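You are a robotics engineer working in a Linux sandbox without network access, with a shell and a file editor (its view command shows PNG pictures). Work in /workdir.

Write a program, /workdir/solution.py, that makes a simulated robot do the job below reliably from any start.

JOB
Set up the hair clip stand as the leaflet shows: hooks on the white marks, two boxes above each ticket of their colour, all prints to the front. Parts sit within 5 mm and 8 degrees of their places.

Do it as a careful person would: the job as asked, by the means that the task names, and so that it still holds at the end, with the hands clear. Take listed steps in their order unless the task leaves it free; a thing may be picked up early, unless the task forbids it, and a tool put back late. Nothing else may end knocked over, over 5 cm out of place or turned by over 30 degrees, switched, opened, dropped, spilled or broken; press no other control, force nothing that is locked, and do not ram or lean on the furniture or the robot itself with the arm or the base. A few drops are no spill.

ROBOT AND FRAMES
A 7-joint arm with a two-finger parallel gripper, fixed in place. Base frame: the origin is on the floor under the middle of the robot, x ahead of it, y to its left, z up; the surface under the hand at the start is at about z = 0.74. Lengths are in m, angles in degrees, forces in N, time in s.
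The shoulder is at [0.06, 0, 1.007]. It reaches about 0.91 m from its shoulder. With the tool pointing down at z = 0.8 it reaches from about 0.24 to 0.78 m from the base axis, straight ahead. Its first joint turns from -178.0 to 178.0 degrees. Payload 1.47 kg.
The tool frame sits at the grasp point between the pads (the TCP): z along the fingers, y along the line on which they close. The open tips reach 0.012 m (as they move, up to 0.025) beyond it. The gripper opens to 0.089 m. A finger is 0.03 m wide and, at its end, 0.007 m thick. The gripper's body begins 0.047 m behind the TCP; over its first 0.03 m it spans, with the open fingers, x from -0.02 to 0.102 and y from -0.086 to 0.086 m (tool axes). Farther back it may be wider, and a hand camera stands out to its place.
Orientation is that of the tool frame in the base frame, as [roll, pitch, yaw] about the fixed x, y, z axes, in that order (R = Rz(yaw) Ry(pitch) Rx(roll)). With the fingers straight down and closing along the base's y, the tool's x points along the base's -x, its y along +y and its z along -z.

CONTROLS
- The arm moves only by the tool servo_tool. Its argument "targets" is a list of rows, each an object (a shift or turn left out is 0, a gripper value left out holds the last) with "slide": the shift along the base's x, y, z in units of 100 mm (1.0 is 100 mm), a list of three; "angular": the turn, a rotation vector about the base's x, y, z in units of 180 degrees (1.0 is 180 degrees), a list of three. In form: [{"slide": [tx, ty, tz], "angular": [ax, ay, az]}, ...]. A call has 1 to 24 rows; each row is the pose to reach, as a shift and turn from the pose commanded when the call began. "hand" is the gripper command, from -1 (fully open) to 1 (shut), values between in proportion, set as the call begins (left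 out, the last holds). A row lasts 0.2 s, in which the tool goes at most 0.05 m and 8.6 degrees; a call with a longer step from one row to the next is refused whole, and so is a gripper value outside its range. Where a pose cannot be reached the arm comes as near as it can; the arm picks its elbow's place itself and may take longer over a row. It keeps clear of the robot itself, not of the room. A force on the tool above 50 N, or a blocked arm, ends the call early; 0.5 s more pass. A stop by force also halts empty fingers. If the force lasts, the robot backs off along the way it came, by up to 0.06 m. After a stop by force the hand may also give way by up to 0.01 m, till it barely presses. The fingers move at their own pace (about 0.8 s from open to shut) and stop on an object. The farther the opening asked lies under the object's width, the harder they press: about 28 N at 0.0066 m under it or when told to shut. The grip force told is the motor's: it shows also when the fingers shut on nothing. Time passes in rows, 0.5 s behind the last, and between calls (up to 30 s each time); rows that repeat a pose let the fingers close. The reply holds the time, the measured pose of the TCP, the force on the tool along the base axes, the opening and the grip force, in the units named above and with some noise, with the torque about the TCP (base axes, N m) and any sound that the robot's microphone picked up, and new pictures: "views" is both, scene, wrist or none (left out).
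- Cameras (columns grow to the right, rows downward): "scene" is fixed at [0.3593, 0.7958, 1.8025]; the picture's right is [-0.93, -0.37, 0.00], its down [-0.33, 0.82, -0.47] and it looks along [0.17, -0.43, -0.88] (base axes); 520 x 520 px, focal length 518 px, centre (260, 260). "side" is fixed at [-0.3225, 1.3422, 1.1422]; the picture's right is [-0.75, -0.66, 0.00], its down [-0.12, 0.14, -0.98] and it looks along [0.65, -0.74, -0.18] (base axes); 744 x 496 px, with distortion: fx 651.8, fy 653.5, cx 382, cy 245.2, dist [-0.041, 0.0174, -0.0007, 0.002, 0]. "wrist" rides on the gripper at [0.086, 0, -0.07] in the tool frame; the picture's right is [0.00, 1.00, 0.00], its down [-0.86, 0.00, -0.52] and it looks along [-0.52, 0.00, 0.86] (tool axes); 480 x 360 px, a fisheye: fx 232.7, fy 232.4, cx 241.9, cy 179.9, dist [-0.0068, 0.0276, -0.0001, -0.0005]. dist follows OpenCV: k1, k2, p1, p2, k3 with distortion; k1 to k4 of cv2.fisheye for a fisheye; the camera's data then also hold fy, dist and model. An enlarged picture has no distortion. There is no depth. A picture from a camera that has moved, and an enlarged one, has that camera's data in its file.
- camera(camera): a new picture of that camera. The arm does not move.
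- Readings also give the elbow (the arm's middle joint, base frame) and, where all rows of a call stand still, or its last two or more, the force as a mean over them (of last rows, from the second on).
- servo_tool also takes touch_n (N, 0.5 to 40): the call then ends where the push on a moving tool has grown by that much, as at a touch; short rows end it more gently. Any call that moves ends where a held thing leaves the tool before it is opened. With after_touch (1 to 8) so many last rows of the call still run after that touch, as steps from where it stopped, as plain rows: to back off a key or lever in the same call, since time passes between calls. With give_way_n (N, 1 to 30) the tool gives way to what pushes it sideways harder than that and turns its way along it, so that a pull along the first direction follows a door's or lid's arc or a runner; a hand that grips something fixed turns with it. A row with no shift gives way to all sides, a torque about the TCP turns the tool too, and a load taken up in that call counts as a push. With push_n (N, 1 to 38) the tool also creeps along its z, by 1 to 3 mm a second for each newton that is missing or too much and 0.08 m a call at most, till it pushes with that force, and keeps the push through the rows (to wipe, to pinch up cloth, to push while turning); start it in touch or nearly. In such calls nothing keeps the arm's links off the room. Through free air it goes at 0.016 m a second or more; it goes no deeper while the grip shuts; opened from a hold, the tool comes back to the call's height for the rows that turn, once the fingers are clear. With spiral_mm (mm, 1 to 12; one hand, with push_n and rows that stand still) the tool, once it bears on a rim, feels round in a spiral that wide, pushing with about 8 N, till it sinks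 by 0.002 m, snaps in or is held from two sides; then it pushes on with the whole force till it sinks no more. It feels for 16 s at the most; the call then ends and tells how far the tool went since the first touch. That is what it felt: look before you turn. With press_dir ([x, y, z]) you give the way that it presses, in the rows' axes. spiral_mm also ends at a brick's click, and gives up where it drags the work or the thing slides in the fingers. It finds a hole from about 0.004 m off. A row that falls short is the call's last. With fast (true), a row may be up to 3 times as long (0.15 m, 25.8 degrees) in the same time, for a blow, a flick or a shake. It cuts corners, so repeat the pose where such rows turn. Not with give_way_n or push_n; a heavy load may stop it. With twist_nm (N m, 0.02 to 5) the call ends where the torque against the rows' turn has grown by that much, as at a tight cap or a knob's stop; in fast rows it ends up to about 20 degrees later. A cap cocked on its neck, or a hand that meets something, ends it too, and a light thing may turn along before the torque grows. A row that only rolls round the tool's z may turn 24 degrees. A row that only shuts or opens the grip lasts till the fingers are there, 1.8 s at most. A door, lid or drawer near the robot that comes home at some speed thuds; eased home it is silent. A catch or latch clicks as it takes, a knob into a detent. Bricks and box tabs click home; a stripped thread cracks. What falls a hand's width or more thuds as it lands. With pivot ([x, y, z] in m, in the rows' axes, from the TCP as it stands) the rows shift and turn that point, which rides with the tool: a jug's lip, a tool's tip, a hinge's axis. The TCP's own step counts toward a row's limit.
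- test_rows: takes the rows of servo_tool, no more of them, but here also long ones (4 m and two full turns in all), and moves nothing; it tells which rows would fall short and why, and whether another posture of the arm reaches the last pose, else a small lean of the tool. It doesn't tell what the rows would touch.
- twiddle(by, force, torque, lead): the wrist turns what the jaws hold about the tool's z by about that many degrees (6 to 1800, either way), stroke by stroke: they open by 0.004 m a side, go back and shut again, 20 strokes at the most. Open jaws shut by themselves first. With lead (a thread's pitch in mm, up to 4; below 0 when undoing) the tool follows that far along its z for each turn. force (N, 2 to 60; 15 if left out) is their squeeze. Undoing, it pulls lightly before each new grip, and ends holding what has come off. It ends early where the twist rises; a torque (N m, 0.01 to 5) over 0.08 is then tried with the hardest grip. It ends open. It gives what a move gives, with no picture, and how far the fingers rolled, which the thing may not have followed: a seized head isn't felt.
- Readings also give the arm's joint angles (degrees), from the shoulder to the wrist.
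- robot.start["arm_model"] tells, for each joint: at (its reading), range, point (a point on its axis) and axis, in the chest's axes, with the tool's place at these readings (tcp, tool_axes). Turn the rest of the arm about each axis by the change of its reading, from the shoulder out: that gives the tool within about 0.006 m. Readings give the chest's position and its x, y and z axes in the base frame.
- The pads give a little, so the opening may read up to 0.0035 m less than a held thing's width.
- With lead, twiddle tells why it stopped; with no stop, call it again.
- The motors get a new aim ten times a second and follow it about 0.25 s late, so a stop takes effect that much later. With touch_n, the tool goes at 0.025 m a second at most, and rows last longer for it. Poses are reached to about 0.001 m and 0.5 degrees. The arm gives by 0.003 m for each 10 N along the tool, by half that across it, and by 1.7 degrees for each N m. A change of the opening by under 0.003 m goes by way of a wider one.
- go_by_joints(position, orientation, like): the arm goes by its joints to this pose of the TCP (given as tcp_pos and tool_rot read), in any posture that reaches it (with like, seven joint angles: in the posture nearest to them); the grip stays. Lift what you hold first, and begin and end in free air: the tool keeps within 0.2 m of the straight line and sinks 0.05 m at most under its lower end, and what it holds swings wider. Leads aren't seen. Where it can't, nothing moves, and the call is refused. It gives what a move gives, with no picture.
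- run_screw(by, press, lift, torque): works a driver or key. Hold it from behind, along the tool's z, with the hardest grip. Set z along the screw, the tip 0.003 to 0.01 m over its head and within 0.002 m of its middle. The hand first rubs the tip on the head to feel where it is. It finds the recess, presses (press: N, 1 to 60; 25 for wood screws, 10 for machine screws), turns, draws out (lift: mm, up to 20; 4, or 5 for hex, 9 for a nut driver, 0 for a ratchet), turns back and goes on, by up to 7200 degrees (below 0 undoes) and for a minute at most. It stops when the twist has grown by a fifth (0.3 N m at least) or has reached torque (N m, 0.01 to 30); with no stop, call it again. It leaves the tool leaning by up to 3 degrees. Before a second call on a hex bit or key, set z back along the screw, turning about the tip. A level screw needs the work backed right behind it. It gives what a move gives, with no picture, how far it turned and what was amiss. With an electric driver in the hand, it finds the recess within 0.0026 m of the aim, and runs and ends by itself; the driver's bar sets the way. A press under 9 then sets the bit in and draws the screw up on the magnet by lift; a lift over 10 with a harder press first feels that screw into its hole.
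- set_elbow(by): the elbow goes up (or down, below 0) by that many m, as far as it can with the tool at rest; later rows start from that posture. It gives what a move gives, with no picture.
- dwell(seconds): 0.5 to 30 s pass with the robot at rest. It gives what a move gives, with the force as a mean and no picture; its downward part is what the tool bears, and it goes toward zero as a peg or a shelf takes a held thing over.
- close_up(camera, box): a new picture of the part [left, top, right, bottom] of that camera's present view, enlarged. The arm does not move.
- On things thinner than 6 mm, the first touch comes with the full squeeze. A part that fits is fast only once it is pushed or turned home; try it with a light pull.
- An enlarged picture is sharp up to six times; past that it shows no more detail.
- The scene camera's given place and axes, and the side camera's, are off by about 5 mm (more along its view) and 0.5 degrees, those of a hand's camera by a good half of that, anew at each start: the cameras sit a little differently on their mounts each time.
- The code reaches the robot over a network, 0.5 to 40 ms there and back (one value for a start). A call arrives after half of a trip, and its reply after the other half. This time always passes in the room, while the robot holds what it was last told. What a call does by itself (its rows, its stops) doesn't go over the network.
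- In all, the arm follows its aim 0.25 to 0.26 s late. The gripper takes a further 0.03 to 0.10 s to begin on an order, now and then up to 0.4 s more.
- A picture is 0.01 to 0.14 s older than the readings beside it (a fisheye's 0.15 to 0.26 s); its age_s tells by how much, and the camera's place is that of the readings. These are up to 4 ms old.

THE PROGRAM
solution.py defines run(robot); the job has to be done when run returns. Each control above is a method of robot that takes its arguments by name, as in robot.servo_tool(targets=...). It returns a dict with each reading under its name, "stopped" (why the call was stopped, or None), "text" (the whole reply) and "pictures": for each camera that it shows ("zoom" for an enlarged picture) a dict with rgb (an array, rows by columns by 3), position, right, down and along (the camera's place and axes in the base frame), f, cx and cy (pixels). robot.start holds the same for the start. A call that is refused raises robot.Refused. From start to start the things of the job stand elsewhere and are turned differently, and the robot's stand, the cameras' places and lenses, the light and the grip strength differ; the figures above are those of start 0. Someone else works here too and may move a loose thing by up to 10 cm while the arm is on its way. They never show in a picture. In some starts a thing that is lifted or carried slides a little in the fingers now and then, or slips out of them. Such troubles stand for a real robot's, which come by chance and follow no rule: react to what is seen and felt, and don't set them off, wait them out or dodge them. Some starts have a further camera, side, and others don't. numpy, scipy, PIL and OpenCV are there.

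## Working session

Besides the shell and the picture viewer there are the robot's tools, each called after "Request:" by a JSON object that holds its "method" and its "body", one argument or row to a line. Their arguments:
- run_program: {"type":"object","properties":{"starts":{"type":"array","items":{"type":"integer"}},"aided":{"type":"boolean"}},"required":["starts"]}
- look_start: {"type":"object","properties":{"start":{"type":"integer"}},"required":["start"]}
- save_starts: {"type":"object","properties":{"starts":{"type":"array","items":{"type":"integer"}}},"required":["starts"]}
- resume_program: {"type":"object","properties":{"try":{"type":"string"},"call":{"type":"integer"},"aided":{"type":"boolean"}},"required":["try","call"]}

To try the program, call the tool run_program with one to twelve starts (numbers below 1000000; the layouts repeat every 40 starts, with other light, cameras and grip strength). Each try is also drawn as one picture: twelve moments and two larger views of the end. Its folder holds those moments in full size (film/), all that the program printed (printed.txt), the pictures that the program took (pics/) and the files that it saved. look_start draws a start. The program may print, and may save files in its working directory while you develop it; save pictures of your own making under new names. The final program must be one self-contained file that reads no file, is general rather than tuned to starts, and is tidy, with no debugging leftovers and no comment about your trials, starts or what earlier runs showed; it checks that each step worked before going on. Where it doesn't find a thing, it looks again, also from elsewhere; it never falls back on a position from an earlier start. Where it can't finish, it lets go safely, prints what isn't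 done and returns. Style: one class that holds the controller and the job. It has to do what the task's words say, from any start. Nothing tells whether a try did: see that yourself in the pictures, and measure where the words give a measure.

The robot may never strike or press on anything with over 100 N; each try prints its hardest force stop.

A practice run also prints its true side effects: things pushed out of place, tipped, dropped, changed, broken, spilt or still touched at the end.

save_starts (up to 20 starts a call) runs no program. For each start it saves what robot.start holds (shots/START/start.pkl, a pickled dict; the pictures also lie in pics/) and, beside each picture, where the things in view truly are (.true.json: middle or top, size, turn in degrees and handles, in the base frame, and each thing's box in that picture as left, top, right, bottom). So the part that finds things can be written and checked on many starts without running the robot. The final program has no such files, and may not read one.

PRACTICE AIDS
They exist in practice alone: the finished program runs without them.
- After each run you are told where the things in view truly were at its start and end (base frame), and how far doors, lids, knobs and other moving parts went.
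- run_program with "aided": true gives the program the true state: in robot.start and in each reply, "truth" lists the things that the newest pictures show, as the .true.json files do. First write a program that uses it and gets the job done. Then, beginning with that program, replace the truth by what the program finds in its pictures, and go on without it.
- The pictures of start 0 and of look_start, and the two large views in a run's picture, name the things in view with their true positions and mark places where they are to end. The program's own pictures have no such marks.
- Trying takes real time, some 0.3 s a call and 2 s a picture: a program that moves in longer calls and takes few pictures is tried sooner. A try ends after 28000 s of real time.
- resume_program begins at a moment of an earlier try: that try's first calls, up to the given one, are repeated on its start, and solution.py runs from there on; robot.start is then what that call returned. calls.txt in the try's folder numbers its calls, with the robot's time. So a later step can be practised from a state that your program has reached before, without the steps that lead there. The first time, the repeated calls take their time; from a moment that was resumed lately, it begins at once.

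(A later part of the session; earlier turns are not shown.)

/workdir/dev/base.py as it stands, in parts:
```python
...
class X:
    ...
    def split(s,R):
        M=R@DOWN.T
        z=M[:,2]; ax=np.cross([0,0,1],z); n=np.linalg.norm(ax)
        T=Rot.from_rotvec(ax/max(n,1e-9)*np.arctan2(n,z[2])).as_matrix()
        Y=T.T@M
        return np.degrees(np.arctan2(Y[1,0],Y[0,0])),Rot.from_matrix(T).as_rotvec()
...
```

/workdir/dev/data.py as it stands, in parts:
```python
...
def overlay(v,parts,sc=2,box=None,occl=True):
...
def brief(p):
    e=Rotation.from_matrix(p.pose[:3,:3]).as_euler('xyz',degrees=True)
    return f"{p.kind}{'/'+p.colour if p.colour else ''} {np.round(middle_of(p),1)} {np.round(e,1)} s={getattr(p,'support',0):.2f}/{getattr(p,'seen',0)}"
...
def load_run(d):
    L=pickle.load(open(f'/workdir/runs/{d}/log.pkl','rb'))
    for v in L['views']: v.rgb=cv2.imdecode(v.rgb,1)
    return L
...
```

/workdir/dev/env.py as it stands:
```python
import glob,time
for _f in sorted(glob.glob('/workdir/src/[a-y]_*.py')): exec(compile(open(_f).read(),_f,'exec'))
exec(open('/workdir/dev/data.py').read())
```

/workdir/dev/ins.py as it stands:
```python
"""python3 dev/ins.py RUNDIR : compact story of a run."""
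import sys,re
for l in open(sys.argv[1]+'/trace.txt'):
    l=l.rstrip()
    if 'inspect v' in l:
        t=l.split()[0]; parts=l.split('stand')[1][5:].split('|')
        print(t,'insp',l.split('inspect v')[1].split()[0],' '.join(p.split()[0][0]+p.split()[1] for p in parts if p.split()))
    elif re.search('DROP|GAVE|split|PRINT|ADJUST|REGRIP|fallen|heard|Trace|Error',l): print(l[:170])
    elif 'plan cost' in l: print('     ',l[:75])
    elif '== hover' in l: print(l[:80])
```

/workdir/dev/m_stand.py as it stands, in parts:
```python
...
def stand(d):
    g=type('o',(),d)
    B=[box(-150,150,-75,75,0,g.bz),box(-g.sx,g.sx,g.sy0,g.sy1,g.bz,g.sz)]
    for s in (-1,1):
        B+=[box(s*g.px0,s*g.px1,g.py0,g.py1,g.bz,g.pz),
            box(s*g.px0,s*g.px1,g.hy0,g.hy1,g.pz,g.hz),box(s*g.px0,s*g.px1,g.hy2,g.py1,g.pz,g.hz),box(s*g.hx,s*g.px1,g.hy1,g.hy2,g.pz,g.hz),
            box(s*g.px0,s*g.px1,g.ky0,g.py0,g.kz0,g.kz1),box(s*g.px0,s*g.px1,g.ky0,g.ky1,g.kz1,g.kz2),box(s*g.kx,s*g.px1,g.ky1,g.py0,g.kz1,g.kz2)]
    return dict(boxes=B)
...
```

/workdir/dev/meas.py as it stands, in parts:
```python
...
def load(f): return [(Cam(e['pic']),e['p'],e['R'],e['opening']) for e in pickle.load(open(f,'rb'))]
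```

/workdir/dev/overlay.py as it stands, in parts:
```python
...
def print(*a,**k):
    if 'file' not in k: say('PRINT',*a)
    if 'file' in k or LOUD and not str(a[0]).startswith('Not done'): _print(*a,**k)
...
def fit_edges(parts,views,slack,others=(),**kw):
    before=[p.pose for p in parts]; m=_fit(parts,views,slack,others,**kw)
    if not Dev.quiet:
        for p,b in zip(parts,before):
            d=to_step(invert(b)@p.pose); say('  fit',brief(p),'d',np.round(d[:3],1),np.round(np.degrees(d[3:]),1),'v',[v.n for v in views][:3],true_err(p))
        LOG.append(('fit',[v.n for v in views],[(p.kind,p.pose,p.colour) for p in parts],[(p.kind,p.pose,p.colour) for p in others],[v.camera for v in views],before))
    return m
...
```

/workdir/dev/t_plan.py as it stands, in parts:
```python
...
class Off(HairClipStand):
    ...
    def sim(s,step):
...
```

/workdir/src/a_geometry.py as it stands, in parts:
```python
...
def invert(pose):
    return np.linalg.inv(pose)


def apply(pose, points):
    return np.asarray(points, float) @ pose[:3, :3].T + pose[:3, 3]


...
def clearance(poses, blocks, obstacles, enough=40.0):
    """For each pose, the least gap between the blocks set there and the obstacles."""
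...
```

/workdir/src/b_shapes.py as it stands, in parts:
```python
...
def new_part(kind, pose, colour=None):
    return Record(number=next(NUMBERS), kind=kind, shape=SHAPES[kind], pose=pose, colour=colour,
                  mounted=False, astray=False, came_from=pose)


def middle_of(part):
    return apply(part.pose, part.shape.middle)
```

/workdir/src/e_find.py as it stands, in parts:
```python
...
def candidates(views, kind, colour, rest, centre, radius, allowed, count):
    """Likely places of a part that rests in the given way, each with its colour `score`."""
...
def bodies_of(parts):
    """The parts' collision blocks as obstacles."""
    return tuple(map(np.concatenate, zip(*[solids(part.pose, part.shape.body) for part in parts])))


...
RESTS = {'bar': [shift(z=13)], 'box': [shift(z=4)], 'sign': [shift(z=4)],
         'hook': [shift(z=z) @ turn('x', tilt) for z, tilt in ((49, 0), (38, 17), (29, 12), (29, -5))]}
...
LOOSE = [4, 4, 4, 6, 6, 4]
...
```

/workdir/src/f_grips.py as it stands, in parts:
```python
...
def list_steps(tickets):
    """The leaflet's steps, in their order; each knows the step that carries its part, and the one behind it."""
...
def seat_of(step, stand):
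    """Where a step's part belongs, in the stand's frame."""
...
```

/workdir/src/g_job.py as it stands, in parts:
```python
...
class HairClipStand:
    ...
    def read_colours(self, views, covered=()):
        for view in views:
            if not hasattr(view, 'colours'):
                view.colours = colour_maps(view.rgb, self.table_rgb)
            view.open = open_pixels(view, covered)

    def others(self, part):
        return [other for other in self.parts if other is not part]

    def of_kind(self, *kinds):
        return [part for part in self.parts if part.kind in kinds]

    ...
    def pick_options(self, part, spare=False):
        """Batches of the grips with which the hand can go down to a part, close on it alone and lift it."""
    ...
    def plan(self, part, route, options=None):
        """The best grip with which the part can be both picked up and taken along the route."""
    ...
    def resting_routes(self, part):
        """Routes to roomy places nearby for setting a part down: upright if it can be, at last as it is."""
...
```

Request:
{"method": "run_program", "body": {
  "starts": [10,15],
  "aided": true
}}

```text
start 10: the program ran to its end; ended at 210 s after 108 calls; force stops 0; side effects: none; picture: runs/021_start10/film.png
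truly, at the start (base frame, m): peg stand middle [0.424, 0.149, 0.85], turned 104.0 degrees; hook bar middle [0.398, 0.568, 0.755], turned 3.0 degrees; header sign middle [0.378, -0.22, 0.775], turned 158.0 degrees; bar hook middle [0.329, 0.384, 0.773], turned 21.0 degrees; hair clip box middle [0.423, -0.073, 0.794], turned -88.0 degrees; hair clip box middle [0.555, -0.068, 0.794], turned -88.0 degrees; bar hook middle [0.38, 0.404, 0.773], turned 21.0 degrees; hair clip box middle [0.379, -0.075, 0.794], turned -88.0 degrees; hair clip box middle [0.511, -0.07, 0.794], turned -88.0 degrees; bar hook middle [0.431, 0.423, 0.773], turned 21.0 degrees; hair clip box middle [0.467, -0.072, 0.794], turned -88.0 degrees; hair clip box middle [0.599, -0.066, 0.794], turned -88.0 degrees; slotted carton middle [0.489, -0.071, 0.756], turned -88.0 degrees; hook holder middle [0.369, 0.432, 0.762], turned 21.0 degrees
truly, at the end (base frame, m): peg stand middle [0.424, 0.149, 0.85], turned 104.0 degrees; hook bar middle [0.399, 0.569, 0.755], turned 3.0 degrees; header sign middle [0.378, -0.22, 0.775], turned 158.0 degrees; bar hook middle [0.329, 0.384, 0.773], turned 21.0 degrees; hair clip box middle [0.423, -0.073, 0.794], turned -88.0 degrees; hair clip box middle [0.555, -0.068, 0.794], turned -88.0 degrees; bar hook middle [0.38, 0.404, 0.773], turned 21.0 degrees; hair clip box middle [0.379, -0.075, 0.794], turned -88.0 degrees; hair clip box middle [0.511, -0.07, 0.794], turned -88.0 degrees; bar hook middle [0.431, 0.423, 0.773], turned 21.0 degrees; hair clip box middle [0.467, -0.072, 0.794], turned -88.0 degrees; hair clip box middle [0.599, -0.066, 0.794], turned -88.0 degrees; sign holder middle [0.378, -0.22, 0.75], turned -22.0 degrees; slotted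 carton middle [0.489, -0.071, 0.756], turned -88.0 degrees; small bubble bottle middle [0.336, -0.76, 0.799], turned 34.0 degrees
CRASH n.py", line 85, in distance_to
    local = (points @ np.concatenate(poses[:, :3, :3], axis=1)).reshape(points.shape[:-1] + (-1, 3))
ValueError: cannot reshape array of size 0 into shape (0,newaxis,3)

DONE 210s b2 h0 h0 h0 b0 b0 b0 b0 b0 b0 s0

start 15: the program ran to its end; ended at 1419 s after 776 calls; force stops 0; side effects: none; picture: runs/021_start15/film.png
truly, at the start (base frame, m): peg stand middle [0.503, 0.283, 0.85], turned -163.0 degrees; hook bar middle [0.505, 0.583, 0.751], turned 5.0 degrees; header sign middle [0.448, -0.147, 0.775], turned -177.0 degrees; bar hook middle [0.379, 0.475, 0.773], turned 2.0 degrees; hair clip box middle [0.483, -0.025, 0.794], turned -101.0 degrees; hair clip box middle [0.613, -0.05, 0.794], turned -101.0 degrees; bar hook middle [0.434, 0.477, 0.773], turned 2.0 degrees; hair clip box middle [0.44, -0.017, 0.794], turned -101.0 degrees; hair clip box middle [0.57, -0.042, 0.794], turned -101.0 degrees; bar hook middle [0.489, 0.479, 0.773], turned 2.0 degrees; hair clip box middle [0.526, -0.034, 0.794], turned -101.0 degrees; hair clip box middle [0.656, -0.058, 0.794], turned -101.0 degrees; slotted carton middle [0.548, -0.038, 0.756], turned -101.0 degrees; sign holder middle [0.448, -0.147, 0.75], turned 3.0 degrees
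truly, at the end (base frame, m): peg stand middle [0.503, 0.283, 0.85], turned -163.0 degrees; hook bar middle [0.567, 0.218, 0.754], turned 142.0 degrees; header sign middle [0.448, -0.147, 0.775], turned -177.0 degrees; bar hook middle [0.432, 0.229, 0.771], turned 163.0 degrees; hair clip box middle [0.42, -0.28, 0.79], turned 90.0 degrees; hair clip box middle [0.404, 0.253, 0.777], turned 51.0 degrees; bar hook middle [0.471, 0.29, 0.799], turned 141.0 degrees; hair clip box middle [0.272, 0.242, 0.748], turned -42.0 degrees; hair clip box middle [0.629, 0.138, 0.757], turned -26.0 degrees; bar hook middle [0.355, 0.236, 0.754], turned -7.0 degrees; hair clip box middle [0.526, -0.033, 0.794], turned -101.0 degrees; hair clip box middle [0.446, 0.43, 0.749], turned 129.0 degrees; marker pen middle [0.856, -0.21, 0.749], turned -75.0 degrees; slotted carton middle [0.547, -0.038, 0.756], turned -101.0 degrees; sign holder middle [0.448, -0.147, 0.75], turned 3.0 degrees; stapler arm middle [0.856, -0.601, 0.781], turned to -0.0 degrees (shut 0.0, open 9.0)
truly, parts that move: stapler arm turns from 0 (shut) to 9 (open) degrees: -0 at the start, -0 to -0 on the way, -0 at the end
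CRASH                                                                                                                                                                                ~^^^^^^^
KeyError: 'yaw'

DONE 1418s b2 h3 h2 h1 b2 b2 b6 b2 b0 b0 s0
```

```bash
cd /workdir; python3 dev/ins.py runs/021_start10; tail -22 runs/021_start10/trace.txt | cut -c1-160; python3 dev/ins.py runs/021_start15
```

```text
[86] == hover bar [397.7 570.2 755.5] [ 0.1 -0.   2.7] s=0.76/1035 call 43
      [96] plan cost 1.1 [-0.  0. 23.] [ 0.  0. -1.] [59. 46.  0. 72.  0. 63. 57.
[106] DROP bar stage 0 0.03 at [412. -76. 128.]
[109] PRINT the bar slipped out of the fingers
[122] insp 21 
[132] fallen bar [422.5 573.7 765.9] [ 175.5   -0.  -177.3] s=0.65/631 c=0.39 ERR [-23.7   4.5 -10.6] y3 t0 v 25 3
[152] fallen bar [421.  576.2 754.4] [ -63.6    0.2 -177.4] s=0.63/1859 c=0.37 ERR [-22.3  -2.1  -5.9] y3 t0 v 25 7
[171] fallen bar [588.6 448.  849.3] [89.4 -2.8 83.7] s=0.60/216 c=0.16 ERR [-94.8  96.9 202.8] y3 t0 v 32 3
[192] fallen no bar v 32 7
[210] Traceback (most recent call last):
    fallen = [part for colour in self.missing(kind) for part in self.find_fallen(views, kind, colour, place)]
  File "solution.py", line 1875, in find_fallen
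    try: out=super().find_fallen(views,kind,colour,centre)
  File "solution.py", line 1256, in find_fallen
ValueError: cannot reshape array of size 0 into shape (0,newaxis,3)
  File "solution.py", line 1360, in search
    self.take_stock(place, step.kind)
    ~~~~~~~~~~~~~~~^^^^^^^^^^^^^^^^^^
  File "solution.py", line 1325, in take_stock
    fallen = [part for colour in self.missing(kind) for part in self.find_fallen(views, kind, colour, place)]
                                                                ~~~~~~~~~~~~~~~~^^^^^^^^^^^^^^^^^^^^^^^^^^^^
  File "solution.py", line 1875, in find_fallen
    try: out=super().find_fallen(views,kind,colour,centre)
             ~~~~~~~~~~~~~~~~~~~^^^^^^^^^^^^^^^^^^^^^^^^^^
  File "solution.py", line 1256, in find_fallen
    found = tumbled(views, kind, colour, centre, self.table, obstacles)
  File "solution.py", line 548, in tumbled
    within, without = hull(views, kind, colour, grid, table, cores)
                      ~~~~^^^^^^^^^^^^^^^^^^^^^^^^^^^^^^^^^^^^^^^^^
  File "solution.py", line 512, in hull
    gaps = distance_to(rows[likely], obstacles).min(-1)
           ~~~~~~~~~~~^^^^^^^^^^^^^^^^^^^^^^^^^
  File "solution.py", line 85, in distance_to
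    local = (points @ np.concatenate(poses[:, :3, :3], axis=1)).reshape(points.shape[:-1] + (-1, 3))
ValueError: cannot reshape array of size 0 into shape (0,newaxis,3)

[210] mount [ 0.6 -2.6 -4.3 -1.8 -0.7  1.9] real 273s
[83] == hover bar [503.8 583.8 750.5] [ 0.  -0.   5.4] s=0.78/1214 call 40
      [91] plan cost 2.0 [-3.  0. 25.] [ 0.17  0.   -0.98] [  56.   57.    0.   5
[103] DROP bar stage 1 0.44 at [ -7.  17. 302.]
[105] PRINT the bar slipped out of the fingers
[116] insp 23 
[131] fallen bar [525.1 327.1 760.6] [ 179.     0.1 -151.8] s=0.80/506 c=0.64 ERR [0.8 0.5 0.4] y-152 t0 v 27 3
[150] fallen bar [525.1 327.  760.6] [179.5  -0.2  28.2] s=0.84/1314 c=0.69 ERR [-0.8 -0.4  0.3] y-152 t0 v 27 7
[150] == hover bar [525.1 327.  760.6] [   0.5    0.2 -151.8] s=0.84/1314 call 7
      [162] plan cost 1.1 [-0.  0. 23.] [ 0.  0. -1.] [ 35.  26.   0. 103.  -1.  
[190] insp 40 b-0.7
[190] == hover hook [432.7 477.6 774.9] [-0.2 -0.1  1.7] s=0.79/365 call 108
      [200] plan cost 4.8 [-0.  0. 14.] [ 0.  0. -1.] [  54.   38.    0.   80.   
[209] DROP hook stage 0 0.49 at [   9. -114.  221.]
[212] PRINT the hook slipped out of the fingers
[226] insp 48 b-0.6
[241] == hover hook [404.9 383.1 749.2] [ 11.2   0.4 -82.8] s=0.81/318 call 138
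      [249] plan cost 3.5 [-0.  0. 14.] [ 0.  0. -1.] [ 48.  16.   0. 121. -12.  
[275] insp 63 b-0.6 h-0.2
[275] == hover hook [377.9 475.8 775.1] [ 0.5 -0.4  1.4] s=0.84/302 call 165
      [282] plan cost 6.3 [-0.  0. 14.] [ 0.  0. -1.] [  58.   31.    0.   92.   
[291] DROP hook stage 0 0.45 at [  -7. -149.  204.]
[294] PRINT the hook slipped out of the fingers
[306] insp 69 b-0.6 h-0.1
[321] fallen hook [550.5 403.7 768.3] [-162.1    6.7 -143.9] s=0.73/384 c=0.84 ERR [0.1 1.  0.4] y-145 t163 v 73 3
[348] fallen hook [549.8 403.4 769. ] [-162.     0.1 -144.8] s=0.78/982 c=0.83 ERR [ 0.7  0.9 -0.3] y-145 t163 v 73 7
[348] == REGRIP hook [549.8 403.4 769. ] [-162.     0.1 -144.8] s=0.78/982
[348] == hover hook [549.8 403.4 769. ] [-162.     0.1 -144.8] s=0.78/982 call 2
      [369] plan cost 12.1 [ -5. -38. -39.] [0.24 0.45 0.86] [ 36.  65.   0.  34.
[401] fallen hook [ 425.9 -280.   749.1] [ 95.1  81.7 113.7] s=0.80/372 c=0.78 ERR [-0.9  1.5 -0.8] y109 t90 v 82 3
[421] fallen hook [ 426.  -280.3  749.2] [ 95.1  82.7 113.9] s=0.83/829 c=0.57 ERR [-1.   1.2 -0.7] y109 t90 v 82 7
[421] == REGRIP hook [ 426.  -280.3  749.2] [ 95.1  82.7 113.9] s=0.83/829
[421] == hover hook [ 426.  -280.3  749.2] [ 95.1  82.7 113.9] s=0.83/829 call 2
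      [433] plan cost 7.0 [-21.   0.   6.] [ 0.64  0.   -0.77] [-17.  49.   0.  7
[462] == hover hook [ 420.7 -279.7  749.8] [10.  -0.2  0.4] s=0.74/363 call 264
      [473] plan cost 3.5 [-0.  0. 14.] [ 0.  0. -1.] [-39.   9.   0. 127.  10.  
[499] insp 100 b-0.6 h-0.2 h0.7
[499] == hover hook [488.1 477.  773.9] [ 1.6 -2.   1.1] s=0.83/232 call 290
      [504] plan cost 4.8 [-0.  0. 14.] [ 0.  0. -1.] [  51.   43.    0.   73.   
[534] insp 110 b-0.6 h-0.1 h0.9 h0.7
[534] == hover box/purple [568.9 -41.7 794.4] [   0.    -0.  -100.8] s=0.79/414 
      [542] plan cost 1.0 [-0. -3. 67.] [ 0.  0. -1.] [ -5.  14.   0. 117.  -0.  
[555] DROP box stage 1 0.07 at [ -2. -98. 246.]
[558] PRINT the box slipped out of the fingers
[571] insp 118 b-0.6 h-0.0 h0.7 h1.1
[585] fallen box/purple [360.9 374.6 769.2] [-146.3   89.7   36.2] s=0.79/222 c=0.53 ERR [-1.2  0.3  1.1] y167 t90 v 122 3
[604] fallen box/purple [360.8 374.5 768.3] [-48.4  89.8 134.2] s=0.81/930 c=0.88 ERR [-0.3  0.4  1.2] y167 t90 v 122 7
[604] == REGRIP box/purple [360.8 374.5 768.3] [-48.4  89.8 134.2] s=0.81/930
[604] == hover box/purple [360.8 374.5 768.3] [-48.4  89.8 134.2] s=0.81/930 cal
      [618] plan cost 8.6 [-10.   0.  77.] [ 0.5   0.   -0.87] [ 82.  15.   0. 14
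[653] == hover box/purple [438.4 -17.5 794.4] [   0.     0.  -101.7] s=0.81/267 
      [660] plan cost 1.0 [-0. -3. 67.] [ 0.  0. -1.] [ -3. -10.   0. 145.  -0.  
[693] insp 140 b-0.6 h-0.3 h0.4 h0.7 b0.5
[693] == hover box/pink [481.9 -25.8 794.4] [   0.     0.  -101.2] s=0.78/278 ca
      [704] plan cost 3.5 [ -0. -12.  66.] [ 0.    0.17 -0.98] [ -3. -10.   0. 14
[719] DROP box stage 0 0.70 at [-68.  51. 357.]
[723] PRINT the box slipped out of the fingers
[735] insp 146 b-0.6 h-0.0 h0.8 h1.2 b0.5
[751] fallen box/pink [510.  177.8 752.9] [-100.6   -2.2 -173.2] s=0.84/294 c=0.54 ERR [1.  0.1 0.1] y7 t101 v 150 3
[769] fallen box/pink [510.1 177.8 752.7] [100.4   1.9   6.9] s=0.81/968 c=0.74 ERR [-0.9 -0.3  0.1] y7 t101 v 150 7
[769] == REGRIP box/pink [510.1 177.8 752.7] [100.4   1.9   6.9] s=0.81/968
[769] == hover box/pink [510.1 177.8 752.7] [100.4   1.9   6.9] s=0.81/968 call 
      [782] plan cost 10.9 [ 0. 21. 42.] [-0.   -0.94 -0.34] [  7.  16.   0. 124.
[820] == hover box/pink [611.8 -50.1 794.4] [  -0.     0.  -100.6] s=0.70/222 ca
      [828] plan cost 3.5 [-0. -6. 74.] [ 0.    0.17 -0.98] [ -5.  13.   0. 120. 
[861] insp 168 b-0.6 h-0.3 h0.3 h0.8 b0.5 b0.7
[861] == hover box/orange [655.4 -57.4 794.4] [  -0.    0. -101.] s=0.70/146 cal
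      [871] plan cost 2.5 [-0. -6. 74.] [ 0.    0.17 -0.98] [ -5.  20.   0. 109. 
[885] DROP box stage 1 0.96 at [ 83. -99. 132.]
[888] PRINT the box slipped out of the fingers
[904] insp 176 b-0.6 h-0.2 h0.4 h0.8 b0.4 b0.5
[916] fallen box/orange [445.1 430.  748.9] [ 89.4  -1.1 128.8] s=0.81/526 c=0.86 ERR [ 0.6 -0.1 -0.7] y129 t90 v 180 3
[934] fallen box/orange [445.2 429.9 748.8] [ 89.5  -0.6 129. ] s=0.83/1237 c=0.71 ERR [ 0.4 -0.2 -0.7] y129 t90 v 180 7
[934] == REGRIP box/orange [445.2 429.9 748.8] [ 89.5  -0.6 129. ] s=0.83/1237
[934] PRINT there is no way to grip the box
[952] insp 187 b-0.6 h-0.1 h0.5 h0.9 b0.4 b0.5
[966] fallen box/orange [445.1 430.1 748.4] [ 89.2  -1.2 129. ] s=0.85/509 c=0.71 ERR [ 0.6 -0.6 -0.6] y129 t90 v 191 3
[984] fallen box/orange [445.2 430.  748.8] [-89.4   0.7 -50.9] s=0.84/1221 c=0.60 ERR [-0.6  0.2 -0.6] y129 t90 v 191 7
[984] == REGRIP box/orange [445.2 430.  748.8] [ 89.4  -0.7 129.1] s=0.84/1221
[984] PRINT there is no way to grip the box
[1002] insp 198 b-0.6 h-0.2 h0.4 h0.9 b0.5 b0.5
[1002] GAVE UP rear orange box
[1002] == hover box/purple [629.4 139.9 792.3] [ 0.  -0.1 -0.4] s=0.85/289 call 
      [1012] plan cost 1.3 [-0. -6. 67.] [ 0.  0. -1.] [ 13.  27.   0.  97.   0. 
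[1022] DROP box stage 0 0.47 at [-65.  62. 297.]
[1025] PRINT the box slipped out of the fingers
[1036] insp 204 b-0.6 h-0.2 h0.2 h0.7 b0.5 b0.4
[1054] fallen box/purple [562.  263.4 801.2] [ -0.7   0.3 108.2] s=0.82/314 c=0.49 ERR [0.6 0.8 1.2] y109 t0 v 208 3
[1054] fallen box/orange [471.7 406.1 793.6] [-161.5   12.1   50.9] s=0.57/182 c=0.49 ERR [-11.6  19.5 -52. ] y129 t90 v 208 3
[1076] fallen box/purple [560.1 268.2 799.8] [  0.2  -7.4 -71.2] s=0.60/764 c=0.48 ERR [-5.8 -1.   0.6] y109 t0 v 208 7
[1076] fallen box/orange [445.2 430.5 748.9] [ 89.5  -0.7 129.1] s=0.82/803 c=0.47 ERR [ 0.9 -0.1 -0.3] y129 t90 v 208 7
[1076] == REGRIP box/purple [560.1 268.2 799.8] [ -0.2   7.4 108.8] s=0.60/764
[1076] == hover box/purple [560.1 268.2 799.8] [ -0.2   7.4 108.8] s=0.60/764 ca
      [1102] plan cost 7.0 [-32.   0.  53.] [ 0.5   0.   -0.87] [ 14.  25.   0. 1
[1114]    heard: thud, thud
[1116]    heard: thud, thud
[1116]   split jump [16. 17.  0. 90. 23. 76. 81.] [ 16.   7.   0. 106.   4.  54. -36.]
[1119]   split jump [ 11.   7.   5. 106.   4.  54. -36.] [  16.   -3.    0.  123.  -15.   32. -153.]
[1143] fallen box/purple [605.6  72.5 748.2] [ 89.6   0.  -26.1] s=0.80/450 c=0.89 ERR [-1.5  0.2  0.1] y-26 t90 v 219 3
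[1161] fallen box/purple [605.6  72.4 748.1] [ 89.7  -0.1 -26.1] s=0.80/1146 c=1.03 ERR [-1.4  0.1  0.2] y-26 t90 v 219 7
[1161] == REGRIP box/purple [605.6  72.4 748.1] [ 89.7  -0.1 -26.1] s=0.80/1146
[1161] == hover box/purple [605.6  72.4 748.1] [ 89.7  -0.1 -26.1] s=0.80/1146 c
      [1174] plan cost 14.7 [ 0. 25. 42.] [-0.   -0.94 -0.34] [  2.  20.   0. 119
[1181] PRINT the box cannot be placed as it is held
[1201] PRINT the hook over the purple ticket is not on the stand
[1201] PRINT the hook over the pink ticket is not on the stand
[1201] PRINT the hook over the orange ticket is not on the stand
[1201] PRINT the rear purple box is not on the stand
[1201] PRINT the rear pink box is not on the stand
[1201] insp 228 b-0.6
[1218] fallen hook [428.4 228.1 767.8] [-179.     2.1  159.7] s=0.63/452 c=0.89 ERR [ 3.2 -2.1  3.2] y163 t173 v 232 3
[1244] fallen hook [431.6 229.5 770.7] [-173.5    1.4  164.5] s=0.65/1013 c=0.92 ERR [0.5 0.4 0.2] y163 t173 v 232 7
[1263] fallen hook [423.1 339.  788.4] [130.6  18.1 106.9] s=0.54/235 c=0.64 ERR [ 61.1 -13.9 -29.7] y141 t92 v 239 3
[1283] fallen no hook v 239 7
[1304] fallen no hook v 246 3
[1324] fallen no hook v 246 7
[1344] fallen no hook v 253 3
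[1364] fallen no hook v 253 7
[1384] fallen hook [260.5 231.8 771.9] [-25.7 -25.9 -31.6] s=0.49/315 c=0.87 ERR [-62.6 -69.7  22.3] y-7 t90 v 260 3
[1406] fallen no hook v 260 7
[1418] Traceback (most recent call last):
    q0=s.joints; super().jump(pose,q,splits); e=to_step(invert(pose)@s.tool)
KeyError: 'yaw'
```

View /workdir/runs/021_start15/film.png

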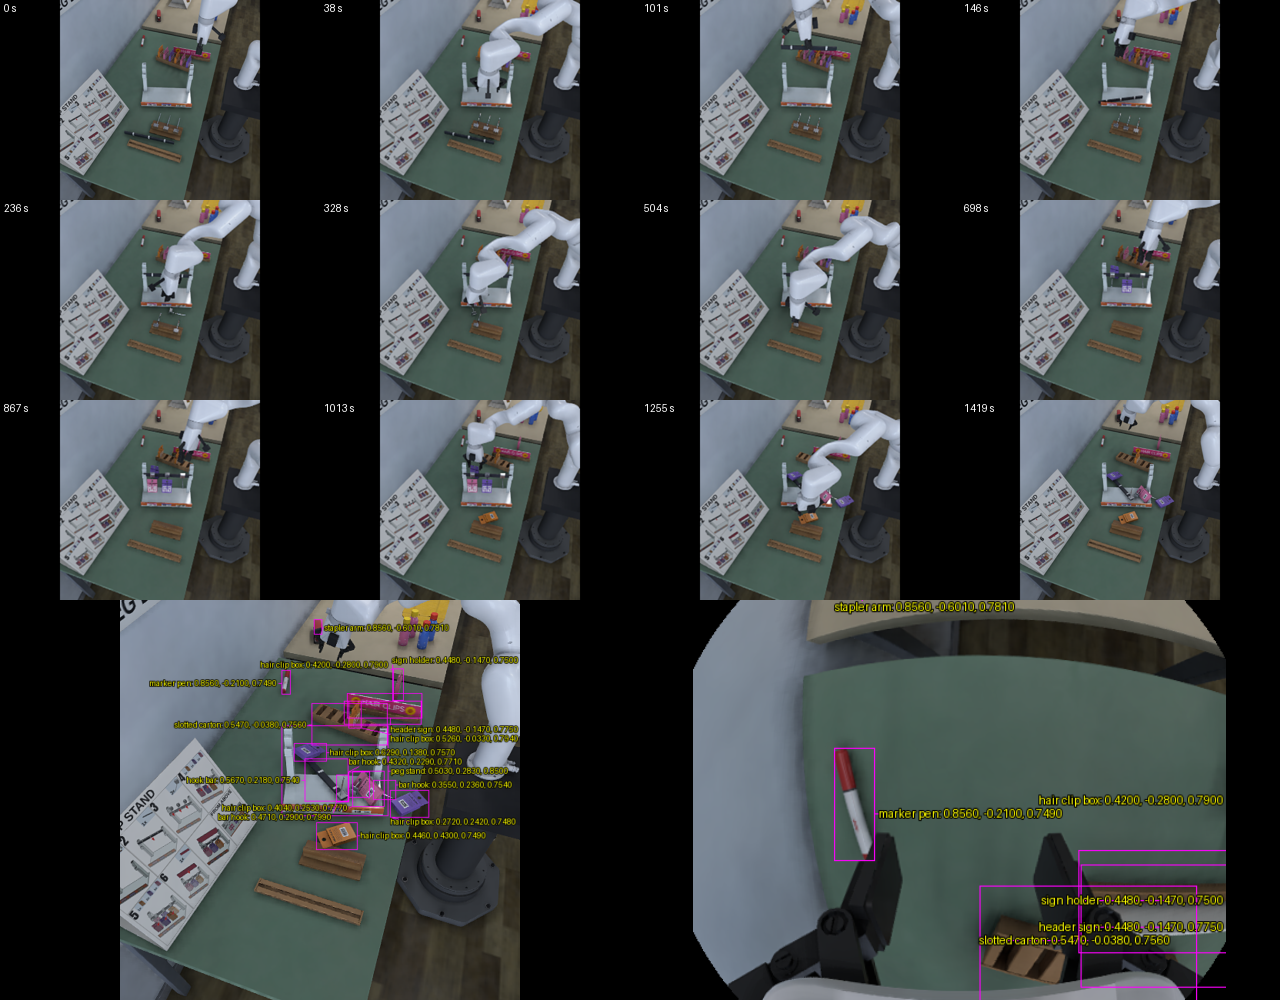

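```bash
cd /workdir && cat >> dev/t_plan.py <<'E'
def at_entry(d,n,kind=None,last=True):
    """the planner in the state of the log entry ('fallen'/'find') that starts with view n"""
    J=Off(d); L=pickle.load(open(f'/workdir/runs/{d}/log.pkl','rb'))
    e=[e for e in L['log'] if e[0] in('fallen','find') and e[1][0]==n and e[2] and (not kind or kind in (e[2][0][0],e[2][0][2]))][-1 if last else 0]
    J.parts=[]
    for k,p,c,m in e[3]: J.parts.append(new_part(k,p,c)); J.parts[-1].mounted=m
    part=new_part(*e[2][0]); part.astray=True; J.parts.append(part); J.stand,=J.of_kind('stand')
    t=[l for l in open(f'/workdir/runs/{d}/trace.txt') if 'tickets' in l][0]; c=eval(t.split('tickets')[1]); J.steps=list_steps({0.:c[0],-85.:c[1],85.:c[2]})
    for st in J.steps:
        if st.base and not st.base.part: continue
        seat=J.stand.pose@seat_of(st,J.stand)
        st.part=next((p for p in J.of_kind(st.kind) if p.mounted and np.linalg.norm(middle_of(p)-apply(seat,p.shape.middle))<12),None)
    J.step=next(st for st in J.steps if not st.part and st.kind==part.kind and st.colour==part.colour)
    return J,part
def near(J,part): return [(o.kind,int(clearance([part.pose],part.shape.body,bodies_of([o]),120)[0])) for o in J.others(part) if clearance([part.pose],part.shape.body,bodies_of([o]),120)[0]<120]
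E
cat > /tmp/a.py <<'E'
exec(open('/workdir/dev/t_plan.py').read())
J,part=at_entry('021_start15',180,'orange'); print(brief(part),near(J,part),(invert(J.stand.pose)@part.pose).round(2))
opts=list(J.pick_options(part,True))
for b in opts:
    for j in np.argsort(b.costs)[:3]:
        h=b.grips.holds[b.chosen[j]]; print('pick w',b.grips.width,len(b.chosen),round(b.costs[j],1),h[:3,3],h[:3,2],h[:3,0])
E
python3 /tmp/a.py; grep -n "found\|fallen" runs/021_start10/trace.txt | cut -c1-170 | tail -16
```

```text
box/orange [445.2 429.9 748.8] [ 89.5  -0.6 129. ] s=0.00/0 [('stand', 36), ('box', 96), ('hook holder', 0)] [[   0.38    0.01   -0.92   58.85]
 [  -0.92    0.01   -0.38 -137.28]
 [   0.01    1.      0.01    7.77]
 [   0.      0.      0.      1.  ]]
pick w 56.0 4 6.4 [ 0.   16.61 20.  ] [-0. -1. -0.] [-0. -0.  1.]
pick w 56.0 4 7.6 [ 0.   16.61 20.  ] [-0. -1. -0.] [-0.  0. -1.]
pick w 56.0 4 9.1 [ 0.   16.61 36.  ] [-0. -1. -0.] [-0. -0.  1.]
pick w 56.0 4 11.7 [ 0.   26.61 59.68] [-0.   -0.94 -0.34] [-0.   -0.34  0.94]
pick w 56.0 4 12.9 [ 0.   26.61 47.68] [-0.   -0.94 -0.34] [-0.   -0.34  0.94]
pick w 56.0 4 13.2 [ 0.   26.61 47.68] [-0.   -0.94 -0.34] [-0.    0.34 -0.94]
pick w 56.0 10 4.1 [ 0.   19.61 20.  ] [-0. -1. -0.] [-0. -0.  1.]
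pick w 56.0 10 5.3 [ 0.   19.61 20.  ] [-0. -1. -0.] [-0.  0. -1.]
pick w 56.0 10 5.5 [ 0.   19.36 22.88] [-0.   -0.98 -0.17] [-0.   -0.17  0.98]
pick w 56.0 14 4.2 [ 0.   21.61 20.  ] [-0. -1. -0.] [-0. -0.  1.]
pick w 56.0 14 4.7 [ 0.   21.36 22.88] [-0.   -0.98 -0.17] [-0.   -0.17  0.98]
pick w 56.0 14 5.2 [ 0.   21.36 33.12] [-0.   -0.98  0.17] [0.   0.17 0.98]
pick w 56.0 24 4.9 [ 0.   23.61 20.  ] [-0. -1. -0.] [-0. -0.  1.]
pick w 56.0 24 5.0 [ 0.   23.36 22.88] [-0.   -0.98 -0.17] [-0.   -0.17  0.98]
pick w 56.0 24 5.1 [ 0.   23.36 33.12] [-0.   -0.98  0.17] [0.   0.17 0.98]
pick w 56.0 26 6.0 [ 0.   25.61 20.  ] [-0. -1. -0.] [-0. -0.  1.]
pick w 56.0 26 6.2 [ 0.   25.36 22.88] [-0.   -0.98 -0.17] [-0.   -0.17  0.98]
pick w 56.0 26 6.3 [ 0.   25.36 33.12] [-0.   -0.98  0.17] [0.   0.17 0.98]
34:[86] found hook [431.4 424.5 774.4] [ 0.2 -0.8 20.8] s=0.81/313 c=1.09 v 16 ERR [0.9 1.3 1.4] y21 t1
48:[132] found bar holder [398.1 570.1 744.4] [  -0.     0.1 -177.5] s=0.75/278 c=1.34 v 25 ERR [-0.2 -1.1 -0.6] y3 t0
49:[132] found no bar
50:[132] fallen bar [422.5 573.7 765.9] [ 175.5   -0.  -177.3] s=0.65/631 c=0.39 ERR [-23.7   4.5 -10.6] y3 t0 v 25 3
51:[152] found no bar
52:[152] fallen bar [421.  576.2 754.4] [ -63.6    0.2 -177.4] s=0.63/1859 c=0.37 ERR [-22.3  -2.1  -5.9] y3 t0 v 25 7
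53:[171] found no bar
54:[171] fallen bar [588.6 448.  849.3] [89.4 -2.8 83.7] s=0.60/216 c=0.16 ERR [-94.8  96.9 202.8] y3 t0 v 32 3
55:[192] found no bar
56:[192] fallen no bar v 32 7
60:[210] found no bar
81:    fallen = [part for colour in self.missing(kind) for part in self.find_fallen(views, kind, colour, place)]
83:  File "solution.py", line 1875, in find_fallen
84:    try: out=super().find_fallen(views,kind,colour,centre)
86:  File "solution.py", line 1256, in find_fallen
87:    found = tumbled(views, kind, colour, centre, self.table, obstacles)
```

```bash
cd /workdir && cat > /tmp/a.py <<'E'
exec(open('/workdir/dev/t_plan.py').read())
J,part=at_entry('021_start15',180,'orange')
print(J.sim(J.step))
J,part=at_entry('021_start15',180,'orange')
opts=list(J.pick_options(part,True)); R=list(J.resting_routes(part)); print(len(R))
for a in R[-8:]: print(a[-1][:3,3],a[-1][2,:3],J.plan(part,a,opts))
L=load_run('021_start10'); e=[e for e in L['log'] if e[0]=='fallen'][0]
vs=[L['views'][n] for n in e[1]]
for v,c in zip(vs,e[4]): v.camera=c
J=Off('021_start10'); J.parts=[new_part(*p[:3]) for p in e[3]]; J.table_rgb=L['table_rgb']; J.read_colours(vs,J.of_kind('stand','leaflet'))
for p in candidates(vs,'bar',None,RESTS['bar'][0],e[5][2],200,lambda p:np.ones(p.shape[:2],bool),4):
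    a=brief(p); fit_edges([p],vs,LOOSE,J.parts); print(a,p.score,'->',brief(p))
print(e[5][2])
cv2.imwrite('v/a.png',np.hstack([overlay(v,[],1) for v in vs]))
E
python3 /tmp/a.py
```

```text
ok [14.5, 2.5] m1.11 3s
56
[610.12  64.69 754.28] [0.01 1.   0.01] namespace(cost=np.float64(7.378940059919941), width=np.float64(56.0), opening=np.float64(68.0), joints=array([  10.94,   27.91,   40.  ,  113.88,  -31.05,   37.16, -149.17]), hold=array([[-0.  ,  1.  , -0.  ,  0.  ],
       [-0.17, -0.  , -0.98, 25.36],
       [-0.98, -0.  ,  0.17, 51.12],
       [ 0.  ,  0.  ,  0.  ,  1.  ]]), reach=array([[-0.  ,  1.  , -0.  ,  0.  ],
       [-0.17, -0.  , -0.98, 25.36],
       [-0.98, -0.  ,  0.17, 51.12],
       [ 0.  ,  0.  ,  0.  ,  1.  ]]))
[509.88  75.31 754.28] [0.01 1.   0.01] namespace(cost=np.float64(5.651354799565663), width=np.float64(56.0), opening=np.float64(68.0), joints=array([ 48.38,  23.78,   0.  , 109.74,   0.75,  45.88,   8.91]), hold=array([[-0.  , -1.  , -0.  ,  0.  ],
       [-0.  ,  0.  , -1.  , 19.61],
       [ 1.  ,  0.  , -0.  , 20.  ],
       [ 0.  ,  0.  ,  0.  ,  1.  ]]), reach=array([[-0.  , -1.  , -0.  ,  0.  ],
       [-0.  ,  0.  , -1.  , 19.61],
       [ 1.  ,  0.  , -0.  , 20.  ],
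       [ 0.  ,  0.  ,  0.  ,  1.  ]]))
[ 610.12 -285.31  754.28] [0.01 1.   0.01] namespace(cost=np.float64(4.81802146623233), width=np.float64(56.0), opening=np.float64(68.0), joints=array([ 48.38,  23.78,   0.  , 109.74,   0.75,  45.88,   8.91]), hold=array([[-0.  , -1.  , -0.  ,  0.  ],
       [-0.  ,  0.  , -1.  , 19.61],
       [ 1.  ,  0.  , -0.  , 20.  ],
       [ 0.  ,  0.  ,  0.  ,  1.  ]]), reach=array([[-0.  , -1.  , -0.  ,  0.  ],
       [-0.  ,  0.  , -1.  , 19.61],
       [ 1.  ,  0.  , -0.  , 20.  ],
       [ 0.  ,  0.  ,  0.  ,  1.  ]]))
[ 509.88 -274.69  754.28] [0.01 1.   0.01] namespace(cost=np.float64(4.151354799565663), width=np.float64(56.0), opening=np.float64(68.0), joints=array([ 48.38,  23.78,   0.  , 109.74,   0.75,  45.88,   8.91]), hold=array([[-0.  , -1.  , -0.  ,  0.  ],
       [-0.  ,  0.  , -1.  , 19.61],
       [ 1.  ,  0.  , -0.  , 20.  ],
       [ 0.  ,  0.  ,  0.  ,  1.  ]]), reach=array([[-0.  , -1.  , -0.  ,  0.  ],
       [-0.  ,  0.  , -1.  , 19.61],
       [ 1.  ,  0.  , -0.  , 20.  ],
       [ 0.  ,  0.  ,  0.  ,  1.  ]]))
[ 680.12 -285.31  754.28] [0.01 1.   0.01] namespace(cost=np.float64(4.81802146623233), width=np.float64(56.0), opening=np.float64(68.0), joints=array([ 48.38,  23.78,   0.  , 109.74,   0.75,  45.88,   8.91]), hold=array([[-0.  , -1.  , -0.  ,  0.  ],
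       [-0.  ,  0.  , -1.  , 19.61],
       [ 1.  ,  0.  , -0.  , 20.  ],
       [ 0.  ,  0.  ,  0.  ,  1.  ]]), reach=array([[-0.  , -1.  , -0.  ,  0.  ],
       [-0.  ,  0.  , -1.  , 19.61],
       [ 1.  ,  0.  , -0.  , 20.  ],
       [ 0.  ,  0.  ,  0.  ,  1.  ]]))
[ 579.88 -274.69  754.28] [0.01 1.   0.01] namespace(cost=np.float64(4.151354799565663), width=np.float64(56.0), opening=np.float64(68.0), joints=array([ 48.38,  23.78,   0.  , 109.74,   0.75,  45.88,   8.91]), hold=array([[-0.  , -1.  , -0.  ,  0.  ],
       [-0.  ,  0.  , -1.  , 19.61],
       [ 1.  ,  0.  , -0.  , 20.  ],
       [ 0.  ,  0.  ,  0.  ,  1.  ]]), reach=array([[-0.  , -1.  , -0.  ,  0.  ],
       [-0.  ,  0.  , -1.  , 19.61],
       [ 1.  ,  0.  , -0.  , 20.  ],
       [ 0.  ,  0.  ,  0.  ,  1.  ]]))
[ 590.81 -241.68  754.28] [0.01 1.   0.01] namespace(cost=np.float64(4.151354799565663), width=np.float64(56.0), opening=np.float64(68.0), joints=array([ 48.38,  23.78,   0.  , 109.74,   0.75,  45.88,   8.91]), hold=array([[-0.  , -1.  , -0.  ,  0.  ],
       [-0.  ,  0.  , -1.  , 19.61],
       [ 1.  ,  0.  , -0.  , 20.  ],
       [ 0.  ,  0.  ,  0.  ,  1.  ]]), reach=array([[-0.  , -1.  , -0.  ,  0.  ],
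       [-0.  ,  0.  , -1.  , 19.61],
       [ 1.  ,  0.  , -0.  , 20.  ],
       [ 0.  ,  0.  ,  0.  ,  1.  ]]))
[ 669.19 -178.32  754.28] [0.01 1.   0.01] namespace(cost=np.float64(4.151354799565663), width=np.float64(56.0), opening=np.float64(68.0), joints=array([ 48.38,  23.78,   0.  , 109.74,   0.75,  45.88,   8.91]), hold=array([[-0.  , -1.  , -0.  ,  0.  ],
       [-0.  ,  0.  , -1.  , 19.61],
       [ 1.  ,  0.  , -0.  , 20.  ],
       [ 0.  ,  0.  ,  0.  ,  1.  ]]), reach=array([[-0.  , -1.  , -0.  ,  0.  ],
       [-0.  ,  0.  , -1.  , 19.61],
       [ 1.  ,  0.  , -0.  , 20.  ],
       [ 0.  ,  0.  ,  0.  ,  1.  ]]))
bar [398.8 569.6 753. ] [0. 0. 3.] s=0.00/0 0.49282232 -> bar [398.7 569.3 753.5] [-7.1  0.3  2.4] s=0.72/490
bar [398.8 569.6 753. ] [   0.    0. -177.] s=0.00/0 0.4970208 -> bar [398.7 569.3 753.5] [   7.1   -0.3 -177.6] s=0.72/490
bar [201.8 353.9 753. ] [ 0.  0. 90.] s=0.00/0 0.47097582 -> bar [202.8 355.9 752.4] [-2.6 -0.3 89.8] s=0.46/660
bar [201.8 383.9 753. ] [ 0.  0. 90.] s=0.00/0 0.42497867 -> bar [202.8 382.3 752.8] [-3.2 -0.5 89.8] s=0.39/693
[398.82 567.23 870.02]
```

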